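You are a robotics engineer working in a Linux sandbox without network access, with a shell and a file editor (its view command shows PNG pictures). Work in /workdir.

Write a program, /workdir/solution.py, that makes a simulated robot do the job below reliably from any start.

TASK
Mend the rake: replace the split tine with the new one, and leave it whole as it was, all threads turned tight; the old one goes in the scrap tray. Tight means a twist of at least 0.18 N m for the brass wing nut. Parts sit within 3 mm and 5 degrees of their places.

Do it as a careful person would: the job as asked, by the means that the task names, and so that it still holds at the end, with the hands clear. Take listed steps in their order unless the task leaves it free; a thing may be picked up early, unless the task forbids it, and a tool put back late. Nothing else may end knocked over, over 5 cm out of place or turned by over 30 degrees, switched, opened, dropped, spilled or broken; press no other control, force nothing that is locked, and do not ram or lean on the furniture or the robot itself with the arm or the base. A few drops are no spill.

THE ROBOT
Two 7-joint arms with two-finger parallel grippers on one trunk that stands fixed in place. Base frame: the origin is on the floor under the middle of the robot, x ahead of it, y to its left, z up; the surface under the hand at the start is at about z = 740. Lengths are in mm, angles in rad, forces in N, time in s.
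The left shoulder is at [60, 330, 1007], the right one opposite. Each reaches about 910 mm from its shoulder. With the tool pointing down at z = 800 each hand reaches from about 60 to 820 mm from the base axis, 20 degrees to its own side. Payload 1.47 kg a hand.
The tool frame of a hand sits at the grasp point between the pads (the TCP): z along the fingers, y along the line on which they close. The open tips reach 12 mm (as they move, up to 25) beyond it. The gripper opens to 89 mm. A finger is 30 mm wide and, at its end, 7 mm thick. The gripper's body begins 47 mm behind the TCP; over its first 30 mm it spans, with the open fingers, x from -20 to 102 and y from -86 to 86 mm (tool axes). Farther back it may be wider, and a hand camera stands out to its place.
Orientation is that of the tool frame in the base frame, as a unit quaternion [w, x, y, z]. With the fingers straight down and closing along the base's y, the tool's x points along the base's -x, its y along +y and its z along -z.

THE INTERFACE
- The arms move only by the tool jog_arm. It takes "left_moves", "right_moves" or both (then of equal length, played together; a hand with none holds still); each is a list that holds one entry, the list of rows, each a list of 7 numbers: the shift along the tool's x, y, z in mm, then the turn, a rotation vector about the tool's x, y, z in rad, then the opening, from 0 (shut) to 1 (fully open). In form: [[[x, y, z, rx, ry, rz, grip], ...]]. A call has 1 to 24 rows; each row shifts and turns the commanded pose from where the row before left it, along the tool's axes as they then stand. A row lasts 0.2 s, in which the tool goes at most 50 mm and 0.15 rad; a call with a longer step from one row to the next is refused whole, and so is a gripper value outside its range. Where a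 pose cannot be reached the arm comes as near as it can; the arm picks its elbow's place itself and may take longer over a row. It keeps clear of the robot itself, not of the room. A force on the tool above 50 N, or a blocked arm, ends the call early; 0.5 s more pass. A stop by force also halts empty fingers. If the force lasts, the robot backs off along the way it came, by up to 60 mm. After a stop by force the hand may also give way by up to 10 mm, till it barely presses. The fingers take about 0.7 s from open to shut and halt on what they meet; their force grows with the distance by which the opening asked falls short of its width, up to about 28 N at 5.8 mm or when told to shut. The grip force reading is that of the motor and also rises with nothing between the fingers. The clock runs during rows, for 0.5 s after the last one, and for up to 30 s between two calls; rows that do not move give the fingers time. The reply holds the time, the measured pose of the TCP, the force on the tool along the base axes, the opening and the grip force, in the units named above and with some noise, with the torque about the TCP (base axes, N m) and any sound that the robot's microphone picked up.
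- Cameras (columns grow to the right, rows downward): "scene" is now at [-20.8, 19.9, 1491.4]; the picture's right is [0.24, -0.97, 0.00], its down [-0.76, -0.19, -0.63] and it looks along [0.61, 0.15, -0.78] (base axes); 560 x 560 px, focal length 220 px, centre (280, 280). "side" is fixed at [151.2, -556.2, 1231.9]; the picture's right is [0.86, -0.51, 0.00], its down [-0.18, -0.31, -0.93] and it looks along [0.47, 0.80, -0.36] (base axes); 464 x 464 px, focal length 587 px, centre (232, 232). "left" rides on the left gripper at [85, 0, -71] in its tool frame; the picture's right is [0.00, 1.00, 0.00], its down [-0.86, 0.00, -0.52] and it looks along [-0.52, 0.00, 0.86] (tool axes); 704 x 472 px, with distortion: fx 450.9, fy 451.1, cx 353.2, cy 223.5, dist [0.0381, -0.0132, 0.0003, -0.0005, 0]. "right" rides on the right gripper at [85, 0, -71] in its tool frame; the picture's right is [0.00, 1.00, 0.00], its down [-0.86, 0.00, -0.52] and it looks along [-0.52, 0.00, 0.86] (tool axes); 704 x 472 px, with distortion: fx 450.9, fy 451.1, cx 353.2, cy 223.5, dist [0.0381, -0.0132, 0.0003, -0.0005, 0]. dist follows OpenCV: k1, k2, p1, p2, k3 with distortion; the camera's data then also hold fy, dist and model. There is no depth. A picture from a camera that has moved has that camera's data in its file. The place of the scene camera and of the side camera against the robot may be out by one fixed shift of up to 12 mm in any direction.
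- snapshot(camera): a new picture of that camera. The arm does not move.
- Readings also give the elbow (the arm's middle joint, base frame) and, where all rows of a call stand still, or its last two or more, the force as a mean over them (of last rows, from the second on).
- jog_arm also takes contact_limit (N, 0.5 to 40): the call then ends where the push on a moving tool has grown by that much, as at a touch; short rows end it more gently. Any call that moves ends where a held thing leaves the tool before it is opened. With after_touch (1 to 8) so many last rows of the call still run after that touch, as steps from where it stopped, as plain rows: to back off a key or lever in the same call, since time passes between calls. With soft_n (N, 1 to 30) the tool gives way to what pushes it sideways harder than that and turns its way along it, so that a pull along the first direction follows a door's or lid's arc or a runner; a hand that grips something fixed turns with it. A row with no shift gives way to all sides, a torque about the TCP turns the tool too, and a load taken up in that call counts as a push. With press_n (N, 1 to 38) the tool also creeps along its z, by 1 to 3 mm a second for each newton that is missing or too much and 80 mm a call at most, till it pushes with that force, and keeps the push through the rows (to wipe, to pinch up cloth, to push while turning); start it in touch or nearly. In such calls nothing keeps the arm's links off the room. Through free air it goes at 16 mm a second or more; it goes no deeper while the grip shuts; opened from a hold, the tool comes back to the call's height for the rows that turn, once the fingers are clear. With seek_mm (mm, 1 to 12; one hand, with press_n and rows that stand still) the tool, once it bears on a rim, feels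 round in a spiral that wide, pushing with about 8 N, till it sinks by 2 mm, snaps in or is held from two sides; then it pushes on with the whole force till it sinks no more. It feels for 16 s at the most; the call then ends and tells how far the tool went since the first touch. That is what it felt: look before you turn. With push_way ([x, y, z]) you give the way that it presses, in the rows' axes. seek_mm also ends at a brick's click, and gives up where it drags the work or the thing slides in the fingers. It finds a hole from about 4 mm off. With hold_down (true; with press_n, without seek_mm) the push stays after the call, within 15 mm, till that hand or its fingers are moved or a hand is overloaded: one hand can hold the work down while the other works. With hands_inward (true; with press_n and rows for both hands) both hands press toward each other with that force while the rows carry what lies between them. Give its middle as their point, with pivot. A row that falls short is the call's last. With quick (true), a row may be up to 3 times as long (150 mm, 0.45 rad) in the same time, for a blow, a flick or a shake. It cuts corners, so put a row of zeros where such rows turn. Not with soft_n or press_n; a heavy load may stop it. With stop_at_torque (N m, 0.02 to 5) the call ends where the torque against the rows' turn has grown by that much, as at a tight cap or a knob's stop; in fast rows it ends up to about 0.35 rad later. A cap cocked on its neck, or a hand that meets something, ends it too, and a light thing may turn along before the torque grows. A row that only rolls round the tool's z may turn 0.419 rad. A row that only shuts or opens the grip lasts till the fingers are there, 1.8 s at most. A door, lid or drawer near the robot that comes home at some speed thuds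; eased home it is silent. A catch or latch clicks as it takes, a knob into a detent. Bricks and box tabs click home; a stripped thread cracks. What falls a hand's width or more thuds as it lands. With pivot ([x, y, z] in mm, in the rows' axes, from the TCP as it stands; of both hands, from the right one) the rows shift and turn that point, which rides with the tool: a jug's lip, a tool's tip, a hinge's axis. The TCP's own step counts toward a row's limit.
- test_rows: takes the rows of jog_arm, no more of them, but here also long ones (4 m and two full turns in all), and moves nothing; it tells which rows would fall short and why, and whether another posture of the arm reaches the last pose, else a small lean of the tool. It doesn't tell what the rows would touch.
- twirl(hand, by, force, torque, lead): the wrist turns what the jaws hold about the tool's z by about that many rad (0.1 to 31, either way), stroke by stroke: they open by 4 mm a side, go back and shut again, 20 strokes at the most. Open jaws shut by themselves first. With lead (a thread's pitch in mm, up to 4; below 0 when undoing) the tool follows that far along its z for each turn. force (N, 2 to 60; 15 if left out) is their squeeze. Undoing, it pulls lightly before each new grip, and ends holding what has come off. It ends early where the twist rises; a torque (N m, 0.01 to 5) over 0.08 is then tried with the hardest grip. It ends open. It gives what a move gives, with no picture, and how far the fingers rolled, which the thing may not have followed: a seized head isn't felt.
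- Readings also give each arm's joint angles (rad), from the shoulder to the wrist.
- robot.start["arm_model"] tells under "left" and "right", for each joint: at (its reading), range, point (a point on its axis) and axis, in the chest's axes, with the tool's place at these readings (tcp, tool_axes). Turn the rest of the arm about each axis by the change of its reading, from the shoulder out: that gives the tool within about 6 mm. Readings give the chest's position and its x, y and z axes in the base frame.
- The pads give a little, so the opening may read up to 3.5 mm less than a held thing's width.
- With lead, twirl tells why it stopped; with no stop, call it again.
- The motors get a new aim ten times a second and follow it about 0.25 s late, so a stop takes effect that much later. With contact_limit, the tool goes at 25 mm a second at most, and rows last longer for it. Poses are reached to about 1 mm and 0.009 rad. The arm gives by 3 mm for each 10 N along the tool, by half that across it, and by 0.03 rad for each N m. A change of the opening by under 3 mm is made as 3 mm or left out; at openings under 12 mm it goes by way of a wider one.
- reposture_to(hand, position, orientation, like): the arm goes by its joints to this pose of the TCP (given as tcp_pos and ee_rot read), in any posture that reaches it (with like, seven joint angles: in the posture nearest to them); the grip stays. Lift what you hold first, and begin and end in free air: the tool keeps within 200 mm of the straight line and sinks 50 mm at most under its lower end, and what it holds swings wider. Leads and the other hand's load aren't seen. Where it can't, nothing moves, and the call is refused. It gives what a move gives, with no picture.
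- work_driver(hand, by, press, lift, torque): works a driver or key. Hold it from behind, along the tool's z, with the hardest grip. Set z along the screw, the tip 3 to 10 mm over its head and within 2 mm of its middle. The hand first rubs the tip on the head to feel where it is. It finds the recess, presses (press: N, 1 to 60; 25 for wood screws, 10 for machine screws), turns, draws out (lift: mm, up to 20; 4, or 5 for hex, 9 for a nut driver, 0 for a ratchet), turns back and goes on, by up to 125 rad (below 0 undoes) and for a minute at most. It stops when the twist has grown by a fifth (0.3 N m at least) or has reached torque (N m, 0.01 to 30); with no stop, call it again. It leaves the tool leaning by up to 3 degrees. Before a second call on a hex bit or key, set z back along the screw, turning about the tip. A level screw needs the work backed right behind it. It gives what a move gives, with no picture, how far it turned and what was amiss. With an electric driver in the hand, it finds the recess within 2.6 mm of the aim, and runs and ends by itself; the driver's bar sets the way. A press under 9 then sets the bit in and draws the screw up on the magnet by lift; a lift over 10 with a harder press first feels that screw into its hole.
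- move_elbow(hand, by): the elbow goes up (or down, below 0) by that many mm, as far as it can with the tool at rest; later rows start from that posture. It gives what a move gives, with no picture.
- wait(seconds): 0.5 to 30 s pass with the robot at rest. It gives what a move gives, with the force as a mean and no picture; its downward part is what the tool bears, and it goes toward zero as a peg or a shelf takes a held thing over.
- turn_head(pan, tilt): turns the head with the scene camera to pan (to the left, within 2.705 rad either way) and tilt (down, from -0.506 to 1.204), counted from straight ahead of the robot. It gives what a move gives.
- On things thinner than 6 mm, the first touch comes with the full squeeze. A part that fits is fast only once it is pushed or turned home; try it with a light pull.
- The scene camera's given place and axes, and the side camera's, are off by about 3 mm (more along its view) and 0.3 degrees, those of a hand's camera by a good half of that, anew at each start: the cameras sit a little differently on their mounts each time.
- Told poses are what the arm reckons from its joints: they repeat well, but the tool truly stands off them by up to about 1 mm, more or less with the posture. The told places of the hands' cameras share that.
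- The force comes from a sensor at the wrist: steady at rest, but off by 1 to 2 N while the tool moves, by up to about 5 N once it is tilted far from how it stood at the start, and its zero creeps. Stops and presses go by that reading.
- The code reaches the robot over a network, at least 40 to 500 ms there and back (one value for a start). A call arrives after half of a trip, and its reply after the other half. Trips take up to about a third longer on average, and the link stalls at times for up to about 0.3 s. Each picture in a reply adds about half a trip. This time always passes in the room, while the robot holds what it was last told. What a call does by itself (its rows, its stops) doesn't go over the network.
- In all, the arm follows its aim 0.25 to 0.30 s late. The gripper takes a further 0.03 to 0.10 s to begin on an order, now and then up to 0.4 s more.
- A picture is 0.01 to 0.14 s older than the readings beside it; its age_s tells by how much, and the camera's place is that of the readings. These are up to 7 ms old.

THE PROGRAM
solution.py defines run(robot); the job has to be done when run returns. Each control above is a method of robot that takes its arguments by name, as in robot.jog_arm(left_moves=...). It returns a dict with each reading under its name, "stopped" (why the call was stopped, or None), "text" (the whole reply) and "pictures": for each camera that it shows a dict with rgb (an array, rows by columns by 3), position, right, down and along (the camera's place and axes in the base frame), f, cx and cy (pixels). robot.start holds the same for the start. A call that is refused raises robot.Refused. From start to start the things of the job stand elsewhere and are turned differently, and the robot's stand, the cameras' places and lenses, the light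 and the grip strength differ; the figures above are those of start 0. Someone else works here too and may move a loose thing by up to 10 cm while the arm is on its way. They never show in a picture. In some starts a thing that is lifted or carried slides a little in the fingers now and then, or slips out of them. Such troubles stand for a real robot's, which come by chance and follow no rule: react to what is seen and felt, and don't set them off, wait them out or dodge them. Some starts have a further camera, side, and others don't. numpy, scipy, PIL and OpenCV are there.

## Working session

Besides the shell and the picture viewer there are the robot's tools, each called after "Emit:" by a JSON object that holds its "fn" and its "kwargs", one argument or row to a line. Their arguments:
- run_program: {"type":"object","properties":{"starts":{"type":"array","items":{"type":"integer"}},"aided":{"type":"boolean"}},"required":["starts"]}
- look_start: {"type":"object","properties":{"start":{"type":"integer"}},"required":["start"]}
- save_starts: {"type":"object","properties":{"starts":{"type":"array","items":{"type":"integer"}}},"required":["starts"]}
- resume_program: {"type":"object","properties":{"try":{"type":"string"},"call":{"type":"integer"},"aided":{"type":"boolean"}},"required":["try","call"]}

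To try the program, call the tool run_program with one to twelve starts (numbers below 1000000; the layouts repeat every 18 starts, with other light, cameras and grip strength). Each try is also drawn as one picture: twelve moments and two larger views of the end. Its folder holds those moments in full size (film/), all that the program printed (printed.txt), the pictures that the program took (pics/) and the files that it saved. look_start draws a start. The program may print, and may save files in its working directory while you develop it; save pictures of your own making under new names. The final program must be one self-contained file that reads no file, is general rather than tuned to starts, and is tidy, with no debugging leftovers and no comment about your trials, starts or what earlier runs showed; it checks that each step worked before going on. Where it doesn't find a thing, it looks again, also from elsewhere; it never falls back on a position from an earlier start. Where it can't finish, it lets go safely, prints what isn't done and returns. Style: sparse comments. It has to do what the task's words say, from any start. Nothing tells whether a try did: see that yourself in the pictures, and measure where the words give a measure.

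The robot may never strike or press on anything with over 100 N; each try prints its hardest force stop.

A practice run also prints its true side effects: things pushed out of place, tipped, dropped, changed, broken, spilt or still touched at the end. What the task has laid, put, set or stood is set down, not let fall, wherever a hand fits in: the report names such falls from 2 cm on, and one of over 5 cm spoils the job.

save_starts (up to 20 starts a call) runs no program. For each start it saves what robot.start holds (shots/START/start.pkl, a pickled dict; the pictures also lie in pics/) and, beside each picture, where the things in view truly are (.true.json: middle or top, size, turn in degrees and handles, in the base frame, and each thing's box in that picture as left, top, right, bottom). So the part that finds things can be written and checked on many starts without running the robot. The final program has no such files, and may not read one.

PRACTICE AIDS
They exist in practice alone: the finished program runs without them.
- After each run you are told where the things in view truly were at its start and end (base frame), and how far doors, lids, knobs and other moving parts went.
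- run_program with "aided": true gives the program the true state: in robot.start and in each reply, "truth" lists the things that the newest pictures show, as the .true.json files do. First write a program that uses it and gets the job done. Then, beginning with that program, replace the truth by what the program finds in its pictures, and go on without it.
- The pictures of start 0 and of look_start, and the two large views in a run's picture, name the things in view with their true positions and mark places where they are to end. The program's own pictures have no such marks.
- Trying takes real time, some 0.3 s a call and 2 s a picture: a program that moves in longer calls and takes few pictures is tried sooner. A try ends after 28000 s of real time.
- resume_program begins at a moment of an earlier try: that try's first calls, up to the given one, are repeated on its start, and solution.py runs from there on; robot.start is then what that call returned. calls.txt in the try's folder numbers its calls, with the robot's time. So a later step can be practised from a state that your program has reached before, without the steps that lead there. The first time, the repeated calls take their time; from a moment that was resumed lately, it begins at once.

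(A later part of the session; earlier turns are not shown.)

View /workdir/runs/032_start514/film.png

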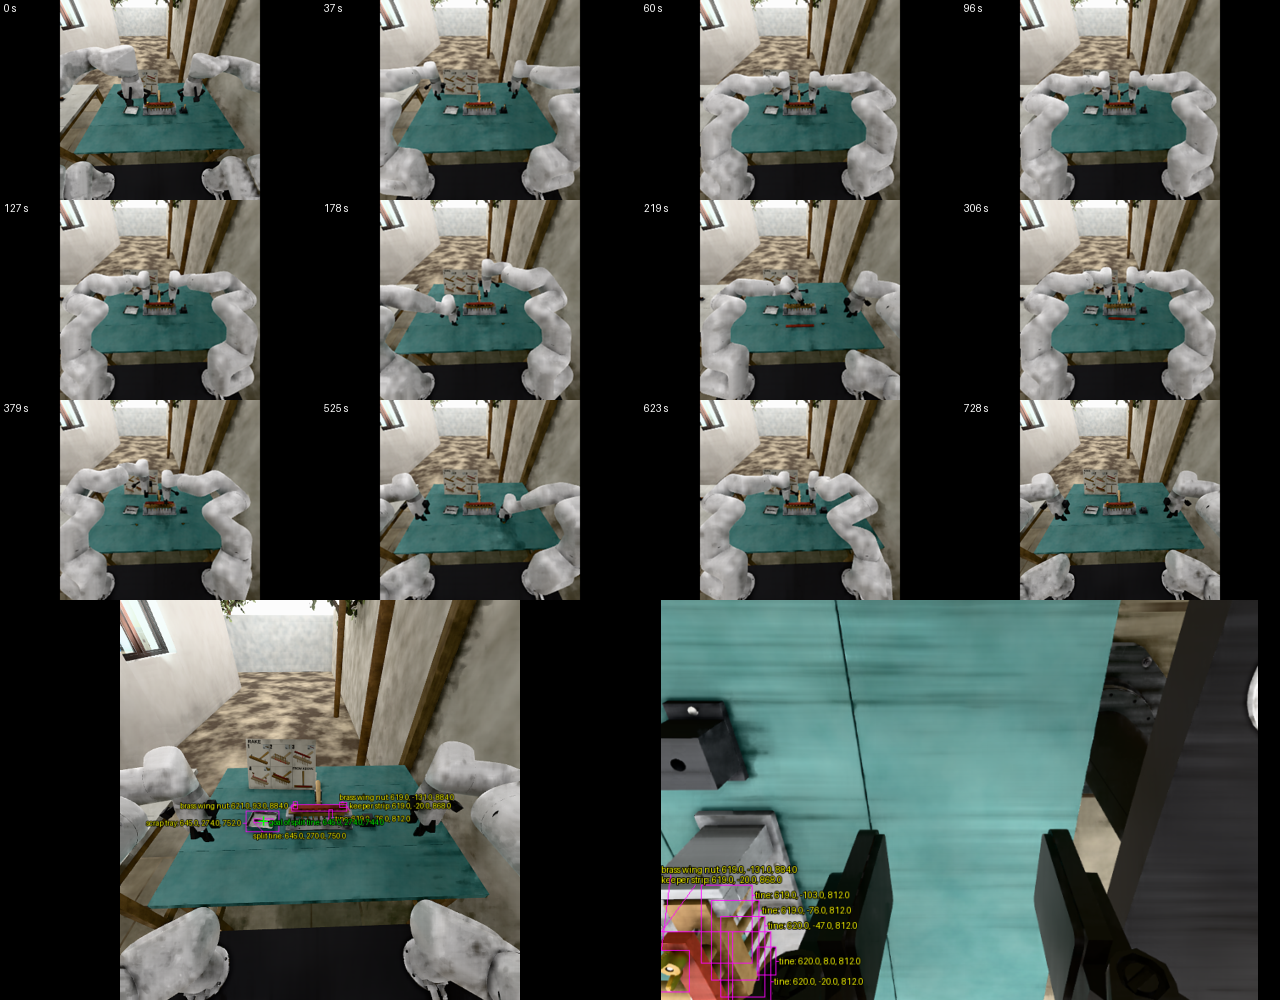

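Emit:
{"fn": "run_program", "kwargs": {
  "starts": [520,521,522,523,524,525,526,527,528,529]
}}

```text
start 520: the program ran to its end; ended at 576 s after 233 calls; force stops 0; side effects: none; picture: runs/039_start520/film.png
truly, at the start (base frame, mm): tine middle [670.0, 114.0, 812.0], turned -90.0 degrees; tine middle [670.0, 86.0, 812.0], turned -90.0 degrees; tine middle [670.0, 58.0, 812.0], turned -90.0 degrees; tine middle [670.0, 30.0, 812.0], turned -90.0 degrees; tine middle [670.0, -220.0, 798.0], turned -90.0 degrees; tine middle [670.0, -26.0, 812.0], turned -90.0 degrees; tine middle [670.0, -54.0, 812.0], turned -90.0 degrees; keeper strip middle [670.0, 30.0, 868.0], turned -90.0 degrees; brass wing nut middle [670.0, 142.0, 884.0], turned -90.0 degrees; brass wing nut middle [670.0, -82.0, 884.0], turned -90.0 degrees; split tine middle [670.0, 2.0, 812.0], turned -90.0 degrees; rake scrap top [596.0, 318.0, 744.0], turned -117.0 degrees
truly, at the end (base frame, mm): tine middle [670.0, 87.0, 812.0], turned -90.0 degrees; tine middle [670.0, 59.0, 812.0], turned -90.0 degrees; tine middle [669.0, 31.0, 812.0], turned -90.0 degrees; tine middle [669.0, 2.0, 812.0], turned -90.0 degrees; tine middle [669.0, -25.0, 812.0], turned -90.0 degrees; tine middle [669.0, -53.0, 812.0], turned -90.0 degrees; keeper strip middle [670.0, 31.0, 868.0], turned -91.0 degrees; brass wing nut middle [671.0, 143.0, 884.0], turned 11.0 degrees; brass wing nut middle [669.0, -81.0, 884.0], turned -90.0 degrees; split tine middle [598.0, 321.0, 750.0], turned 167.0 degrees; rake scrap top [596.0, 318.0, 744.0], turned -117.0 degrees; scrap tray middle [596.0, 318.0, 752.0], turned -117.0 degrees
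The left nut is tight at 0.50 N m.
The right nut is tight at 0.92 N m.
The rake is mended.

start 521: the program ran to its end; ended at 543 s after 224 calls; force stops 0; side effects: none; picture: runs/039_start521/film.png
truly, at the start (base frame, mm): tine middle [570.0, -36.0, 812.0], turned -90.0 degrees; tine middle [570.0, -64.0, 812.0], turned -90.0 degrees; tine middle [570.0, -92.0, 812.0], turned -90.0 degrees; tine middle [570.0, -120.0, 812.0], turned -90.0 degrees; tine middle [570.0, -370.0, 798.0], turned -90.0 degrees; tine middle [570.0, -176.0, 812.0], turned -90.0 degrees; tine middle [570.0, -204.0, 812.0], turned -90.0 degrees; keeper strip middle [570.0, -120.0, 868.0], turned -90.0 degrees; brass wing nut middle [570.0, -8.0, 884.0], turned -90.0 degrees; brass wing nut middle [570.0, -232.0, 884.0], turned -90.0 degrees; split tine middle [570.0, -148.0, 812.0], turned -90.0 degrees; rake scrap top [641.0, 172.0, 744.0], turned -62.0 degrees; olive rake middle [684.0, -120.0, 853.0], turned -90.0 degrees
truly, at the end (base frame, mm): tine middle [570.0, -35.0, 812.0], turned -90.0 degrees; tine middle [570.0, -63.0, 812.0], turned -90.0 degrees; tine middle [570.0, -91.0, 812.0], turned -90.0 degrees; tine middle [570.0, -119.0, 812.0], turned -90.0 degrees; tine middle [570.0, -148.0, 812.0], turned -91.0 degrees; tine middle [570.0, -175.0, 812.0], turned -91.0 degrees; tine middle [570.0, -203.0, 812.0], turned -91.0 degrees; keeper strip middle [570.0, -119.0, 868.0], turned -90.0 degrees; brass wing nut middle [571.0, -7.0, 884.0], turned -148.0 degrees; brass wing nut middle [569.0, -231.0, 884.0], turned -121.0 degrees; split tine middle [641.0, 179.0, 750.0], turned -146.0 degrees; rake scrap top [641.0, 172.0, 744.0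], turned -62.0 degrees; olive rake middle [684.0, -120.0, 853.0], turned -90.0 degrees; scrap tray middle [641.0, 172.0, 752.0], turned -62.0 degrees
The left nut is tight at 0.53 N m.
The right nut is tight at 0.88 N m.
The rake is mended.

start 522: the program ran to its end; ended at 598 s after 283 calls; force stops 0; side effects: none; picture: runs/039_start522/film.png
truly, at the start (base frame, mm): tine middle [570.0, 164.0, 812.0], turned -90.0 degrees; tine middle [570.0, 136.0, 812.0], turned -90.0 degrees; tine middle [570.0, 108.0, 812.0], turned -90.0 degrees; tine middle [570.0, 80.0, 812.0], turned -90.0 degrees; tine middle [570.0, -170.0, 798.0], turned -90.0 degrees; tine middle [570.0, 24.0, 812.0], turned -90.0 degrees; tine middle [570.0, -4.0, 812.0], turned -90.0 degrees; keeper strip middle [570.0, 80.0, 868.0], turned -90.0 degrees; brass wing nut middle [570.0, 192.0, 884.0], turned -90.0 degrees; brass wing nut middle [570.0, -32.0, 884.0], turned -90.0 degrees; split tine middle [570.0, 52.0, 812.0], turned -90.0 degrees; rake scrap top [664.0, 287.0, 744.0], turned -64.0 degrees; olive rake middle [684.0, 80.0, 853.0], turned -90.0 degrees
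truly, at the end (base frame, mm): tine middle [570.0, 164.0, 812.0], turned -90.0 degrees; tine middle [570.0, 136.0, 812.0], turned -90.0 degrees; tine middle [570.0, 108.0, 812.0], turned -90.0 degrees; tine middle [570.0, 80.0, 812.0], turned -90.0 degrees; tine middle [570.0, 52.0, 812.0], turned -91.0 degrees; tine middle [570.0, 24.0, 812.0], turned -90.0 degrees; tine middle [570.0, -4.0, 812.0], turned -90.0 degrees; keeper strip middle [570.0, 81.0, 868.0], turned -90.0 degrees; brass wing nut middle [571.0, 193.0, 884.0], turned 27.0 degrees; brass wing nut middle [569.0, -31.0, 884.0], turned -124.0 degrees; split tine middle [663.0, 291.0, 750.0], turned 12.0 degrees; rake scrap top [664.0, 287.0, 744.0], turned -64.0 degrees; olive rake middle [684.0, 80.0, 853.0], turned -90.0 degrees; scrap tray middle [664.0, 287.0, 752.0], turned -64.0 degrees
Setback: the keeper does not lie where it was put.
Setback: the keeper is no longer where it was.
The left nut is tight at 0.48 N m.
The right nut is tight at 0.85 N m.
The rake is mended.

start 523: the program ran to its end; ended at 595 s after 233 calls; force stops 0; side effects: none; picture: runs/039_start523/film.png
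truly, at the start (base frame, mm): tine middle [570.0, 214.0, 812.0], turned -90.0 degrees; tine middle [570.0, 186.0, 812.0], turned -90.0 degrees; tine middle [570.0, 158.0, 812.0], turned -90.0 degrees; tine middle [570.0, 130.0, 812.0], turned -90.0 degrees; tine middle [570.0, -120.0, 798.0], turned -90.0 degrees; tine middle [570.0, 74.0, 812.0], turned -90.0 degrees; tine middle [570.0, 46.0, 812.0], turned -90.0 degrees; keeper strip middle [570.0, 130.0, 868.0], turned -90.0 degrees; brass wing nut middle [570.0, 242.0, 884.0], turned -90.0 degrees; brass wing nut middle [570.0, 18.0, 884.0], turned -90.0 degrees; split tine middle [570.0, 102.0, 812.0], turned -90.0 degrees; rake scrap top [713.0, 287.0, 744.0], turned -78.0 degrees; olive rake middle [684.0, 130.0, 853.0], turned -90.0 degrees
truly, at the end (base frame, mm): tine middle [570.0, 214.0, 812.0], turned -90.0 degrees; tine middle [570.0, 186.0, 812.0], turned -90.0 degrees; tine middle [570.0, 158.0, 812.0], turned -90.0 degrees; tine middle [570.0, 130.0, 812.0], turned -90.0 degrees; tine middle [570.0, 101.0, 812.0], turned -90.0 degrees; tine middle [569.0, 74.0, 812.0], turned -90.0 degrees; tine middle [569.0, 46.0, 812.0], turned -90.0 degrees; keeper strip middle [571.0, 131.0, 868.0], turned -90.0 degrees; brass wing nut middle [571.0, 242.0, 884.0], turned 31.0 degrees; brass wing nut middle [569.0, 18.0, 884.0], turned 54.0 degrees; split tine middle [718.0, 282.0, 750.0], turned -174.0 degrees; rake scrap top [713.0, 287.0, 744.0], turned -78.0 degrees; olive rake middle [684.0, 129.0, 853.0], turned -90.0 degrees; scrap tray middle [713.0, 287.0, 752.0], turned -78.0 degrees
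The left nut is tight at 0.56 N m.
The right nut is tight at 0.81 N m.
The rake is mended.

start 524: the program ran to its end; ended at 511 s after 237 calls; force stops 0; side effects: none; picture: runs/039_start524/film.png
truly, at the start (base frame, mm): tine middle [670.0, 14.0, 812.0], turned -90.0 degrees; tine middle [670.0, -14.0, 812.0], turned -90.0 degrees; tine middle [670.0, -42.0, 812.0], turned -90.0 degrees; tine middle [670.0, -70.0, 812.0], turned -90.0 degrees; tine middle [670.0, -320.0, 798.0], turned -90.0 degrees; tine middle [670.0, -126.0, 812.0], turned -90.0 degrees; tine middle [670.0, -154.0, 812.0], turned -90.0 degrees; keeper strip middle [670.0, -70.0, 868.0], turned -90.0 degrees; brass wing nut middle [670.0, 42.0, 884.0], turned -90.0 degrees; brass wing nut middle [670.0, -182.0, 884.0], turned -90.0 degrees; split tine middle [670.0, -98.0, 812.0], turned -90.0 degrees; rake scrap top [771.0, 180.0, 744.0], turned -107.0 degrees
truly, at the end (base frame, mm): tine middle [670.0, 14.0, 812.0], turned -89.0 degrees; tine middle [670.0, -14.0, 812.0], turned -89.0 degrees; tine middle [670.0, -42.0, 812.0], turned -90.0 degrees; tine middle [670.0, -70.0, 812.0], turned -90.0 degrees; tine middle [670.0, -97.0, 812.0], turned -89.0 degrees; tine middle [670.0, -126.0, 812.0], turned -90.0 degrees; tine middle [670.0, -154.0, 812.0], turned -90.0 degrees; keeper strip middle [670.0, -69.0, 868.0], turned -90.0 degrees; brass wing nut middle [671.0, 43.0, 884.0], turned 33.0 degrees; brass wing nut middle [669.0, -181.0, 884.0], turned -128.0 degrees; split tine middle [773.0, 176.0, 750.0], turned 158.0 degrees; rake scrap top [771.0, 180.0, 744.0], turned -107.0 degrees
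The left nut is tight at 0.53 N m.
The right nut is tight at 0.76 N m.
The rake is mended.

start 525: the program ran to its end; ended at 513 s after 234 calls; force stops 0; side effects: none; picture: runs/039_start525/film.png
truly, at the start (base frame, mm): tine middle [570.0, 64.0, 812.0], turned -90.0 degrees; tine middle [570.0, 36.0, 812.0], turned -90.0 degrees; tine middle [570.0, 8.0, 812.0], turned -90.0 degrees; tine middle [570.0, -20.0, 812.0], turned -90.0 degrees; tine middle [570.0, -270.0, 798.0], turned -90.0 degrees; tine middle [570.0, -76.0, 812.0], turned -90.0 degrees; tine middle [570.0, -104.0, 812.0], turned -90.0 degrees; keeper strip middle [570.0, -20.0, 868.0], turned -90.0 degrees; brass wing nut middle [570.0, 92.0, 884.0], turned -90.0 degrees; brass wing nut middle [570.0, -132.0, 884.0], turned -90.0 degrees; split tine middle [570.0, -48.0, 812.0], turned -90.0 degrees; rake scrap top [609.0, 276.0, 744.0], turned -71.0 degrees; olive rake middle [684.0, -20.0, 853.0], turned -90.0 degrees; scrap tray middle [609.0, 276.0, 752.0], turned -71.0 degrees
truly, at the end (base frame, mm): tine middle [570.0, 65.0, 812.0], turned -90.0 degrees; tine middle [570.0, 37.0, 812.0], turned -90.0 degrees; tine middle [570.0, 9.0, 812.0], turned -90.0 degrees; tine middle [570.0, -19.0, 812.0], turned -90.0 degrees; tine middle [570.0, -47.0, 812.0], turned -86.0 degrees; tine middle [569.0, -75.0, 812.0], turned -90.0 degrees; tine middle [569.0, -103.0, 812.0], turned -90.0 degrees; keeper strip middle [570.0, -19.0, 868.0], turned -90.0 degrees; brass wing nut middle [571.0, 93.0, 884.0], turned 32.0 degrees; brass wing nut middle [569.0, -131.0, 884.0], turned -126.0 degrees; split tine middle [608.0, 280.0, 750.0], turned -93.0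 degrees; rake scrap top [609.0, 276.0, 744.0], turned -71.0 degrees; scrap tray middle [609.0, 276.0, 752.0], turned -71.0 degrees; olive rake middle [684.0, -20.0, 853.0], turned -90.0 degrees
The left nut is tight at 0.48 N m.
The right nut is tight at 0.90 N m.
The rake is mended.

start 526: the program ran to its end; ended at 500 s after 225 calls; force stops 0; side effects: none; picture: runs/039_start526/film.png
truly, at the start (base frame, mm): tine middle [570.0, 164.0, 812.0], turned -90.0 degrees; tine middle [570.0, 136.0, 812.0], turned -90.0 degrees; tine middle [570.0, 108.0, 812.0], turned -90.0 degrees; tine middle [570.0, 80.0, 812.0], turned -90.0 degrees; tine middle [570.0, -170.0, 798.0], turned -90.0 degrees; tine middle [570.0, 24.0, 812.0], turned -90.0 degrees; tine middle [570.0, -4.0, 812.0], turned -90.0 degrees; keeper strip middle [570.0, 80.0, 868.0], turned -90.0 degrees; brass wing nut middle [570.0, 192.0, 884.0], turned -90.0 degrees; brass wing nut middle [570.0, -32.0, 884.0], turned -90.0 degrees; split tine middle [570.0, 52.0, 812.0], turned -90.0 degrees; rake scrap top [561.0, 414.0, 744.0], turned -78.0 degrees; olive rake middle [684.0, 80.0, 853.0], turned -90.0 degrees
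truly, at the end (base frame, mm): tine middle [571.0, 136.0, 812.0], turned -90.0 degrees; tine middle [571.0, 108.0, 812.0], turned -90.0 degrees; tine middle [571.0, 80.0, 812.0], turned -90.0 degrees; tine middle [571.0, 52.0, 812.0], turned -91.0 degrees; tine middle [571.0, 24.0, 812.0], turned -90.0 degrees; tine middle [571.0, -4.0, 812.0], turned -89.0 degrees; keeper strip middle [571.0, 80.0, 868.0], turned -90.0 degrees; brass wing nut middle [571.0, 192.0, 884.0], turned 28.0 degrees; brass wing nut middle [571.0, -32.0, 884.0], turned -123.0 degrees; split tine middle [563.0, 410.0, 750.0], turned 179.0 degrees; rake scrap top [561.0, 414.0, 744.0], turned -78.0 degrees; scrap tray middle [561.0, 414.0, 752.0], turned -78.0 degrees; olive rake middle [685.0, 80.0, 853.0], turned -90.0 degrees
The left nut is tight at 0.49 N m.
The right nut is tight at 0.57 N m.
The rake is mended.

start 527: the program ran to its end; ended at 560 s after 230 calls; force stops 0; side effects: none; picture: runs/039_start527/film.png
truly, at the start (base frame, mm): tine middle [670.0, 114.0, 812.0], turned -90.0 degrees; tine middle [670.0, 86.0, 812.0], turned -90.0 degrees; tine middle [670.0, 58.0, 812.0], turned -90.0 degrees; tine middle [670.0, 30.0, 812.0], turned -90.0 degrees; tine middle [670.0, -220.0, 798.0], turned -90.0 degrees; tine middle [670.0, -26.0, 812.0], turned -90.0 degrees; tine middle [670.0, -54.0, 812.0], turned -90.0 degrees; keeper strip middle [670.0, 30.0, 868.0], turned -90.0 degrees; brass wing nut middle [670.0, 142.0, 884.0], turned -90.0 degrees; brass wing nut middle [670.0, -82.0, 884.0], turned -90.0 degrees; split tine middle [670.0, 2.0, 812.0], turned -90.0 degrees; rake scrap top [726.0, 307.0, 744.0], turned -100.0 degrees
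truly, at the end (base frame, mm): tine middle [670.0, 114.0, 812.0], turned -90.0 degrees; tine middle [670.0, 86.0, 812.0], turned -91.0 degrees; tine middle [670.0, 58.0, 812.0], turned -90.0 degrees; tine middle [670.0, 30.0, 812.0], turned -91.0 degrees; tine middle [670.0, 3.0, 812.0], turned -91.0 degrees; tine middle [669.0, -26.0, 812.0], turned -90.0 degrees; tine middle [669.0, -54.0, 812.0], turned -90.0 degrees; keeper strip middle [670.0, 30.0, 868.0], turned -91.0 degrees; brass wing nut middle [671.0, 142.0, 884.0], turned 9.0 degrees; brass wing nut middle [670.0, -82.0, 884.0], turned -91.0 degrees; split tine middle [725.0, 304.0, 750.0], turned 156.0 degrees; rake scrap top [726.0, 307.0, 744.0], turned -100.0 degrees; scrap tray middle [726.0, 307.0, 752.0], turned -100.0 degrees
The left nut is tight at 0.56 N m.
The right nut is tight at 0.53 N m.
The rake is mended.

start 528: the program ran to its end; ended at 547 s after 235 calls; force stops 0; side effects: none; picture: runs/039_start528/film.png
truly, at the start (base frame, mm): tine middle [620.0, 114.0, 812.0], turned -90.0 degrees; tine middle [620.0, 86.0, 812.0], turned -90.0 degrees; tine middle [620.0, 58.0, 812.0], turned -90.0 degrees; tine middle [620.0, 30.0, 812.0], turned -90.0 degrees; tine middle [620.0, -220.0, 798.0], turned -90.0 degrees; tine middle [620.0, -26.0, 812.0], turned -90.0 degrees; tine middle [620.0, -54.0, 812.0], turned -90.0 degrees; keeper strip middle [620.0, 30.0, 868.0], turned -90.0 degrees; brass wing nut middle [620.0, 142.0, 884.0], turned -90.0 degrees; brass wing nut middle [620.0, -82.0, 884.0], turned -90.0 degrees; split tine middle [620.0, 2.0, 812.0], turned -90.0 degrees; rake scrap top [717.0, 344.0, 744.0], turned -74.0 degrees;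 olive rake middle [734.0, 30.0, 853.0], turned -90.0 degrees
truly, at the end (base frame, mm): tine middle [620.0, 114.0, 812.0], turned -90.0 degrees; tine middle [620.0, 86.0, 812.0], turned -90.0 degrees; tine middle [620.0, 59.0, 812.0], turned -90.0 degrees; tine middle [620.0, 31.0, 812.0], turned -90.0 degrees; tine middle [619.0, 3.0, 812.0], turned -90.0 degrees; tine middle [620.0, -25.0, 812.0], turned -90.0 degrees; tine middle [620.0, -53.0, 812.0], turned -90.0 degrees; keeper strip middle [620.0, 31.0, 868.0], turned -90.0 degrees; brass wing nut middle [621.0, 143.0, 884.0], turned 29.0 degrees; brass wing nut middle [619.0, -81.0, 884.0], turned -123.0 degrees; split tine middle [715.0, 344.0, 750.0], turned 6.0 degrees; rake scrap top [717.0, 344.0, 744.0], turned -74.0 degrees; scrap tray middle [717.0, 344.0, 752.0], turned -74.0 degrees
The left nut is tight at 0.52 N m.
The right nut is tight at 0.93 N m.
The rake is mended.

start 529: the program ran to its end; ended at 524 s after 235 calls; force stops 0; side effects: none; picture: runs/039_start529/film.png
truly, at the start (base frame, mm): tine middle [670.0, 64.0, 812.0], turned -90.0 degrees; tine middle [670.0, 36.0, 812.0], turned -90.0 degrees; tine middle [670.0, 8.0, 812.0], turned -90.0 degrees; tine middle [670.0, -20.0, 812.0], turned -90.0 degrees; tine middle [670.0, -270.0, 798.0], turned -90.0 degrees; tine middle [670.0, -76.0, 812.0], turned -90.0 degrees; tine middle [670.0, -104.0, 812.0], turned -90.0 degrees; keeper strip middle [670.0, -20.0, 868.0], turned -90.0 degrees; brass wing nut middle [670.0, 92.0, 884.0], turned -90.0 degrees; brass wing nut middle [670.0, -132.0, 884.0], turned -90.0 degrees; split tine middle [670.0, -48.0, 812.0], turned -90.0 degrees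; rake scrap top [702.0, 307.0, 744.0], turned -117.0 degrees
truly, at the end (base frame, mm): tine middle [670.0, 64.0, 812.0], turned -90.0 degrees; tine middle [670.0, 37.0, 812.0], turned -90.0 degrees; tine middle [670.0, 9.0, 812.0], turned -90.0 degrees; tine middle [670.0, -19.0, 812.0], turned -90.0 degrees; tine middle [670.0, -47.0, 812.0], turned -90.0 degrees; tine middle [669.0, -75.0, 812.0], turned -90.0 degrees; tine middle [669.0, -103.0, 812.0], turned -90.0 degrees; keeper strip middle [670.0, -19.0, 868.0], turned -90.0 degrees; brass wing nut middle [671.0, 93.0, 884.0], turned 31.0 degrees; brass wing nut middle [669.0, -131.0, 884.0], turned -125.0 degrees; split tine middle [699.0, 303.0, 750.0], turned 139.0 degrees; rake scrap top [702.0, 307.0, 744.0], turned -117.0 degrees; scrap tray middle [702.0, 307.0, 752.0], turned -117.0 degrees
The left nut is tight at 0.53 N m.
The right nut is tight at 0.90 N m.
The rake is mended.
```

```bash
cd /workdir && ls runs/039_start526/film | tail -4; ls runs/039_start520/pics | tail -5; md5sum solution.py runs/039_start529/solution.py runs/032_start510/solution.py; grep -nE "pickle|imwrite|truth|np\.(load|save)|[^.f ]open\(| open\('" solution.py; grep -n "#" solution.py | cut -c1-140
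```

```text
08_268s.png
09_335s.png
10_418s.png
11_500s.png
269_right.png
272_left.json
272_left.png
273_right.json
273_right.png
80f6d8b12a391d921a180e8ea87e01fe  solution.py
80f6d8b12a391d921a180e8ea87e01fe  runs/039_start529/solution.py
80f6d8b12a391d921a180e8ea87e01fe  runs/032_start510/solution.py
17:# Heights above the floor and sizes of the parts, in mm.
103:# ---------------------------------------------------------------- pictures
204:# An outline is an array of short segments, n x 2 x 3.
267:# ---------------------------------------------------------------- the parts in a picture
268:# A pose is (position, rotation). A nut's origin is under its hub, the keeper's in the middle of its top face,
269:# a tine's on top of its head; z is up when they sit on the rake, x runs along the wings or the keeper.
449:# ---------------------------------------------------------------- parts that lie anyhow
620:# ---------------------------------------------------------------- the arms
625:SWING_HEIGHT = SAFE_HEIGHT + 55  # a move by the joints may dip by 50 mm
888:# ---------------------------------------------------------------- the bench and what is on it
1137:# ---------------------------------------------------------------- the job
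1139:NUT_GRIP = 27.0      # height of the TCP over a nut's base
1140:NUT_FREE = 6.0       # thread between a seated nut and a loose one, at 1 mm a turn
1143:PADS = 19 * UP       # where they meet the keeper, in the tool's frame
1145:TIGHT = 0.45         # N m, well above the 0.18 asked for
1179:    # ---- the survey
1273:    # ---- the nuts
1497:    # ---- the keeper
1624:    # ---- the tines
1787:    # ---- all of it
```

View /workdir/runs/039_start526/film.png

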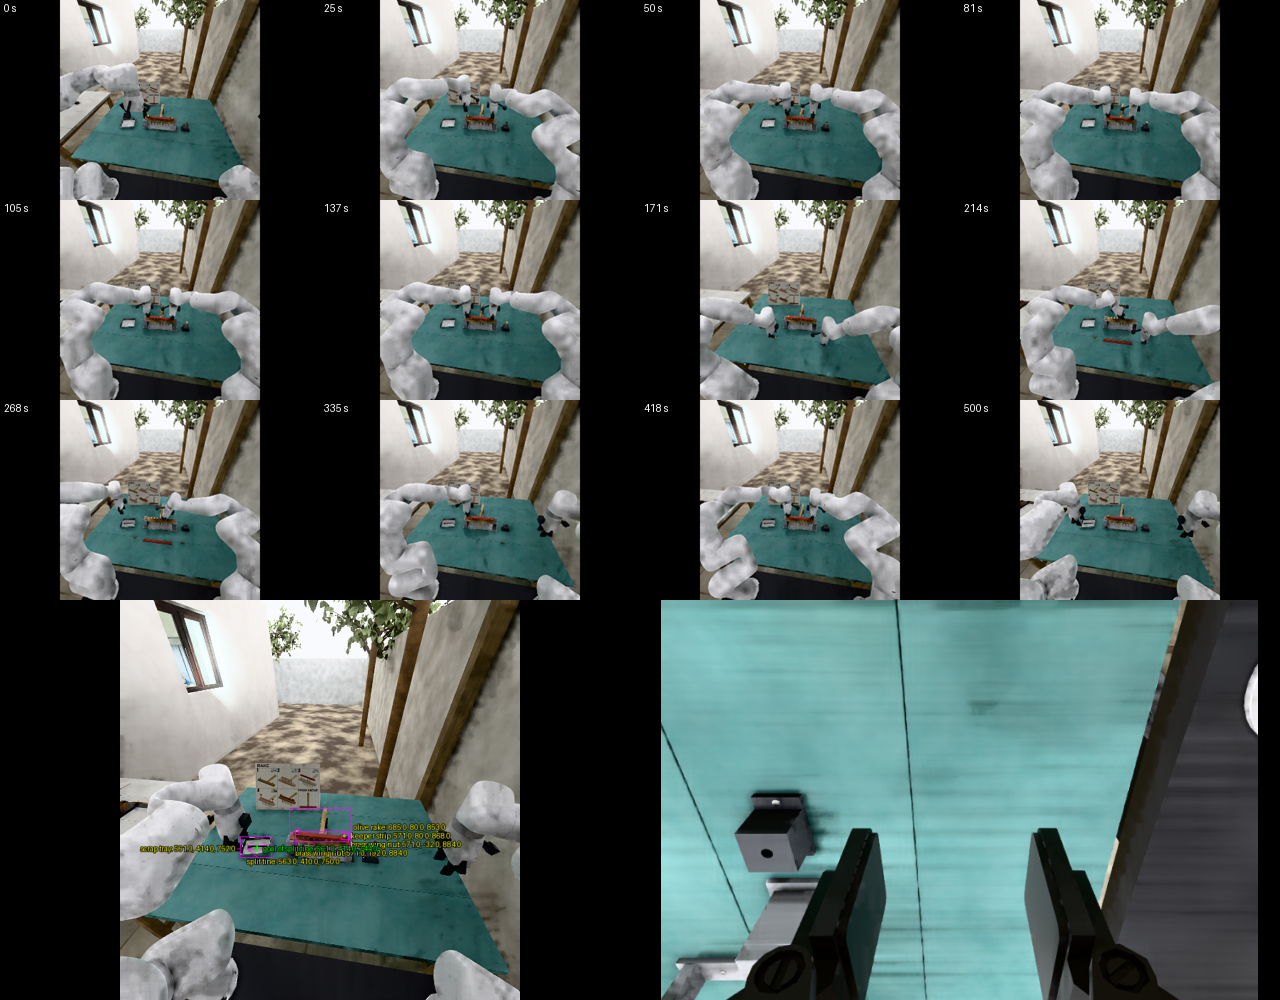

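```bash
cd /workdir && python3 -c "
import cv2, glob, numpy as np
out=[]
for s in (520,526):
    im=cv2.imread(sorted(glob.glob(f'runs/039_start{s}/film/*.png'))[-1]); b,g,r=im.astype(int).transpose(2,0,1)
    m=((r>1.9*g)&(r>90)).astype(np.uint8); n,l,st,c=cv2.connectedComponentsWithStats(m)
    i=1+np.argmax(st[1:,cv2.CC_STAT_WIDTH]); x,y=map(int,c[i])
    out.append(cv2.resize(im[y-20:y+45,x-65:x+65],None,fx=7,fy=7,interpolation=cv2.INTER_CUBIC))
cv2.imwrite('/tmp/end_zoom.png',np.vstack(out))"
```

```text
(no output)
```

View /tmp/end_zoom.png

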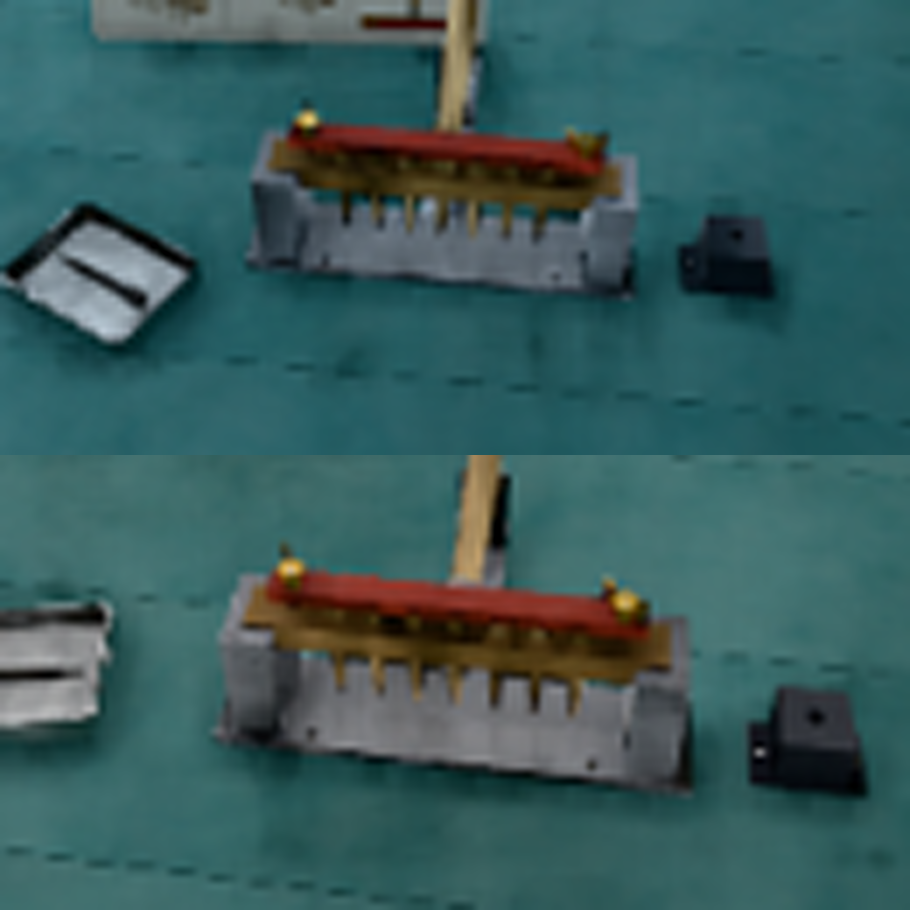

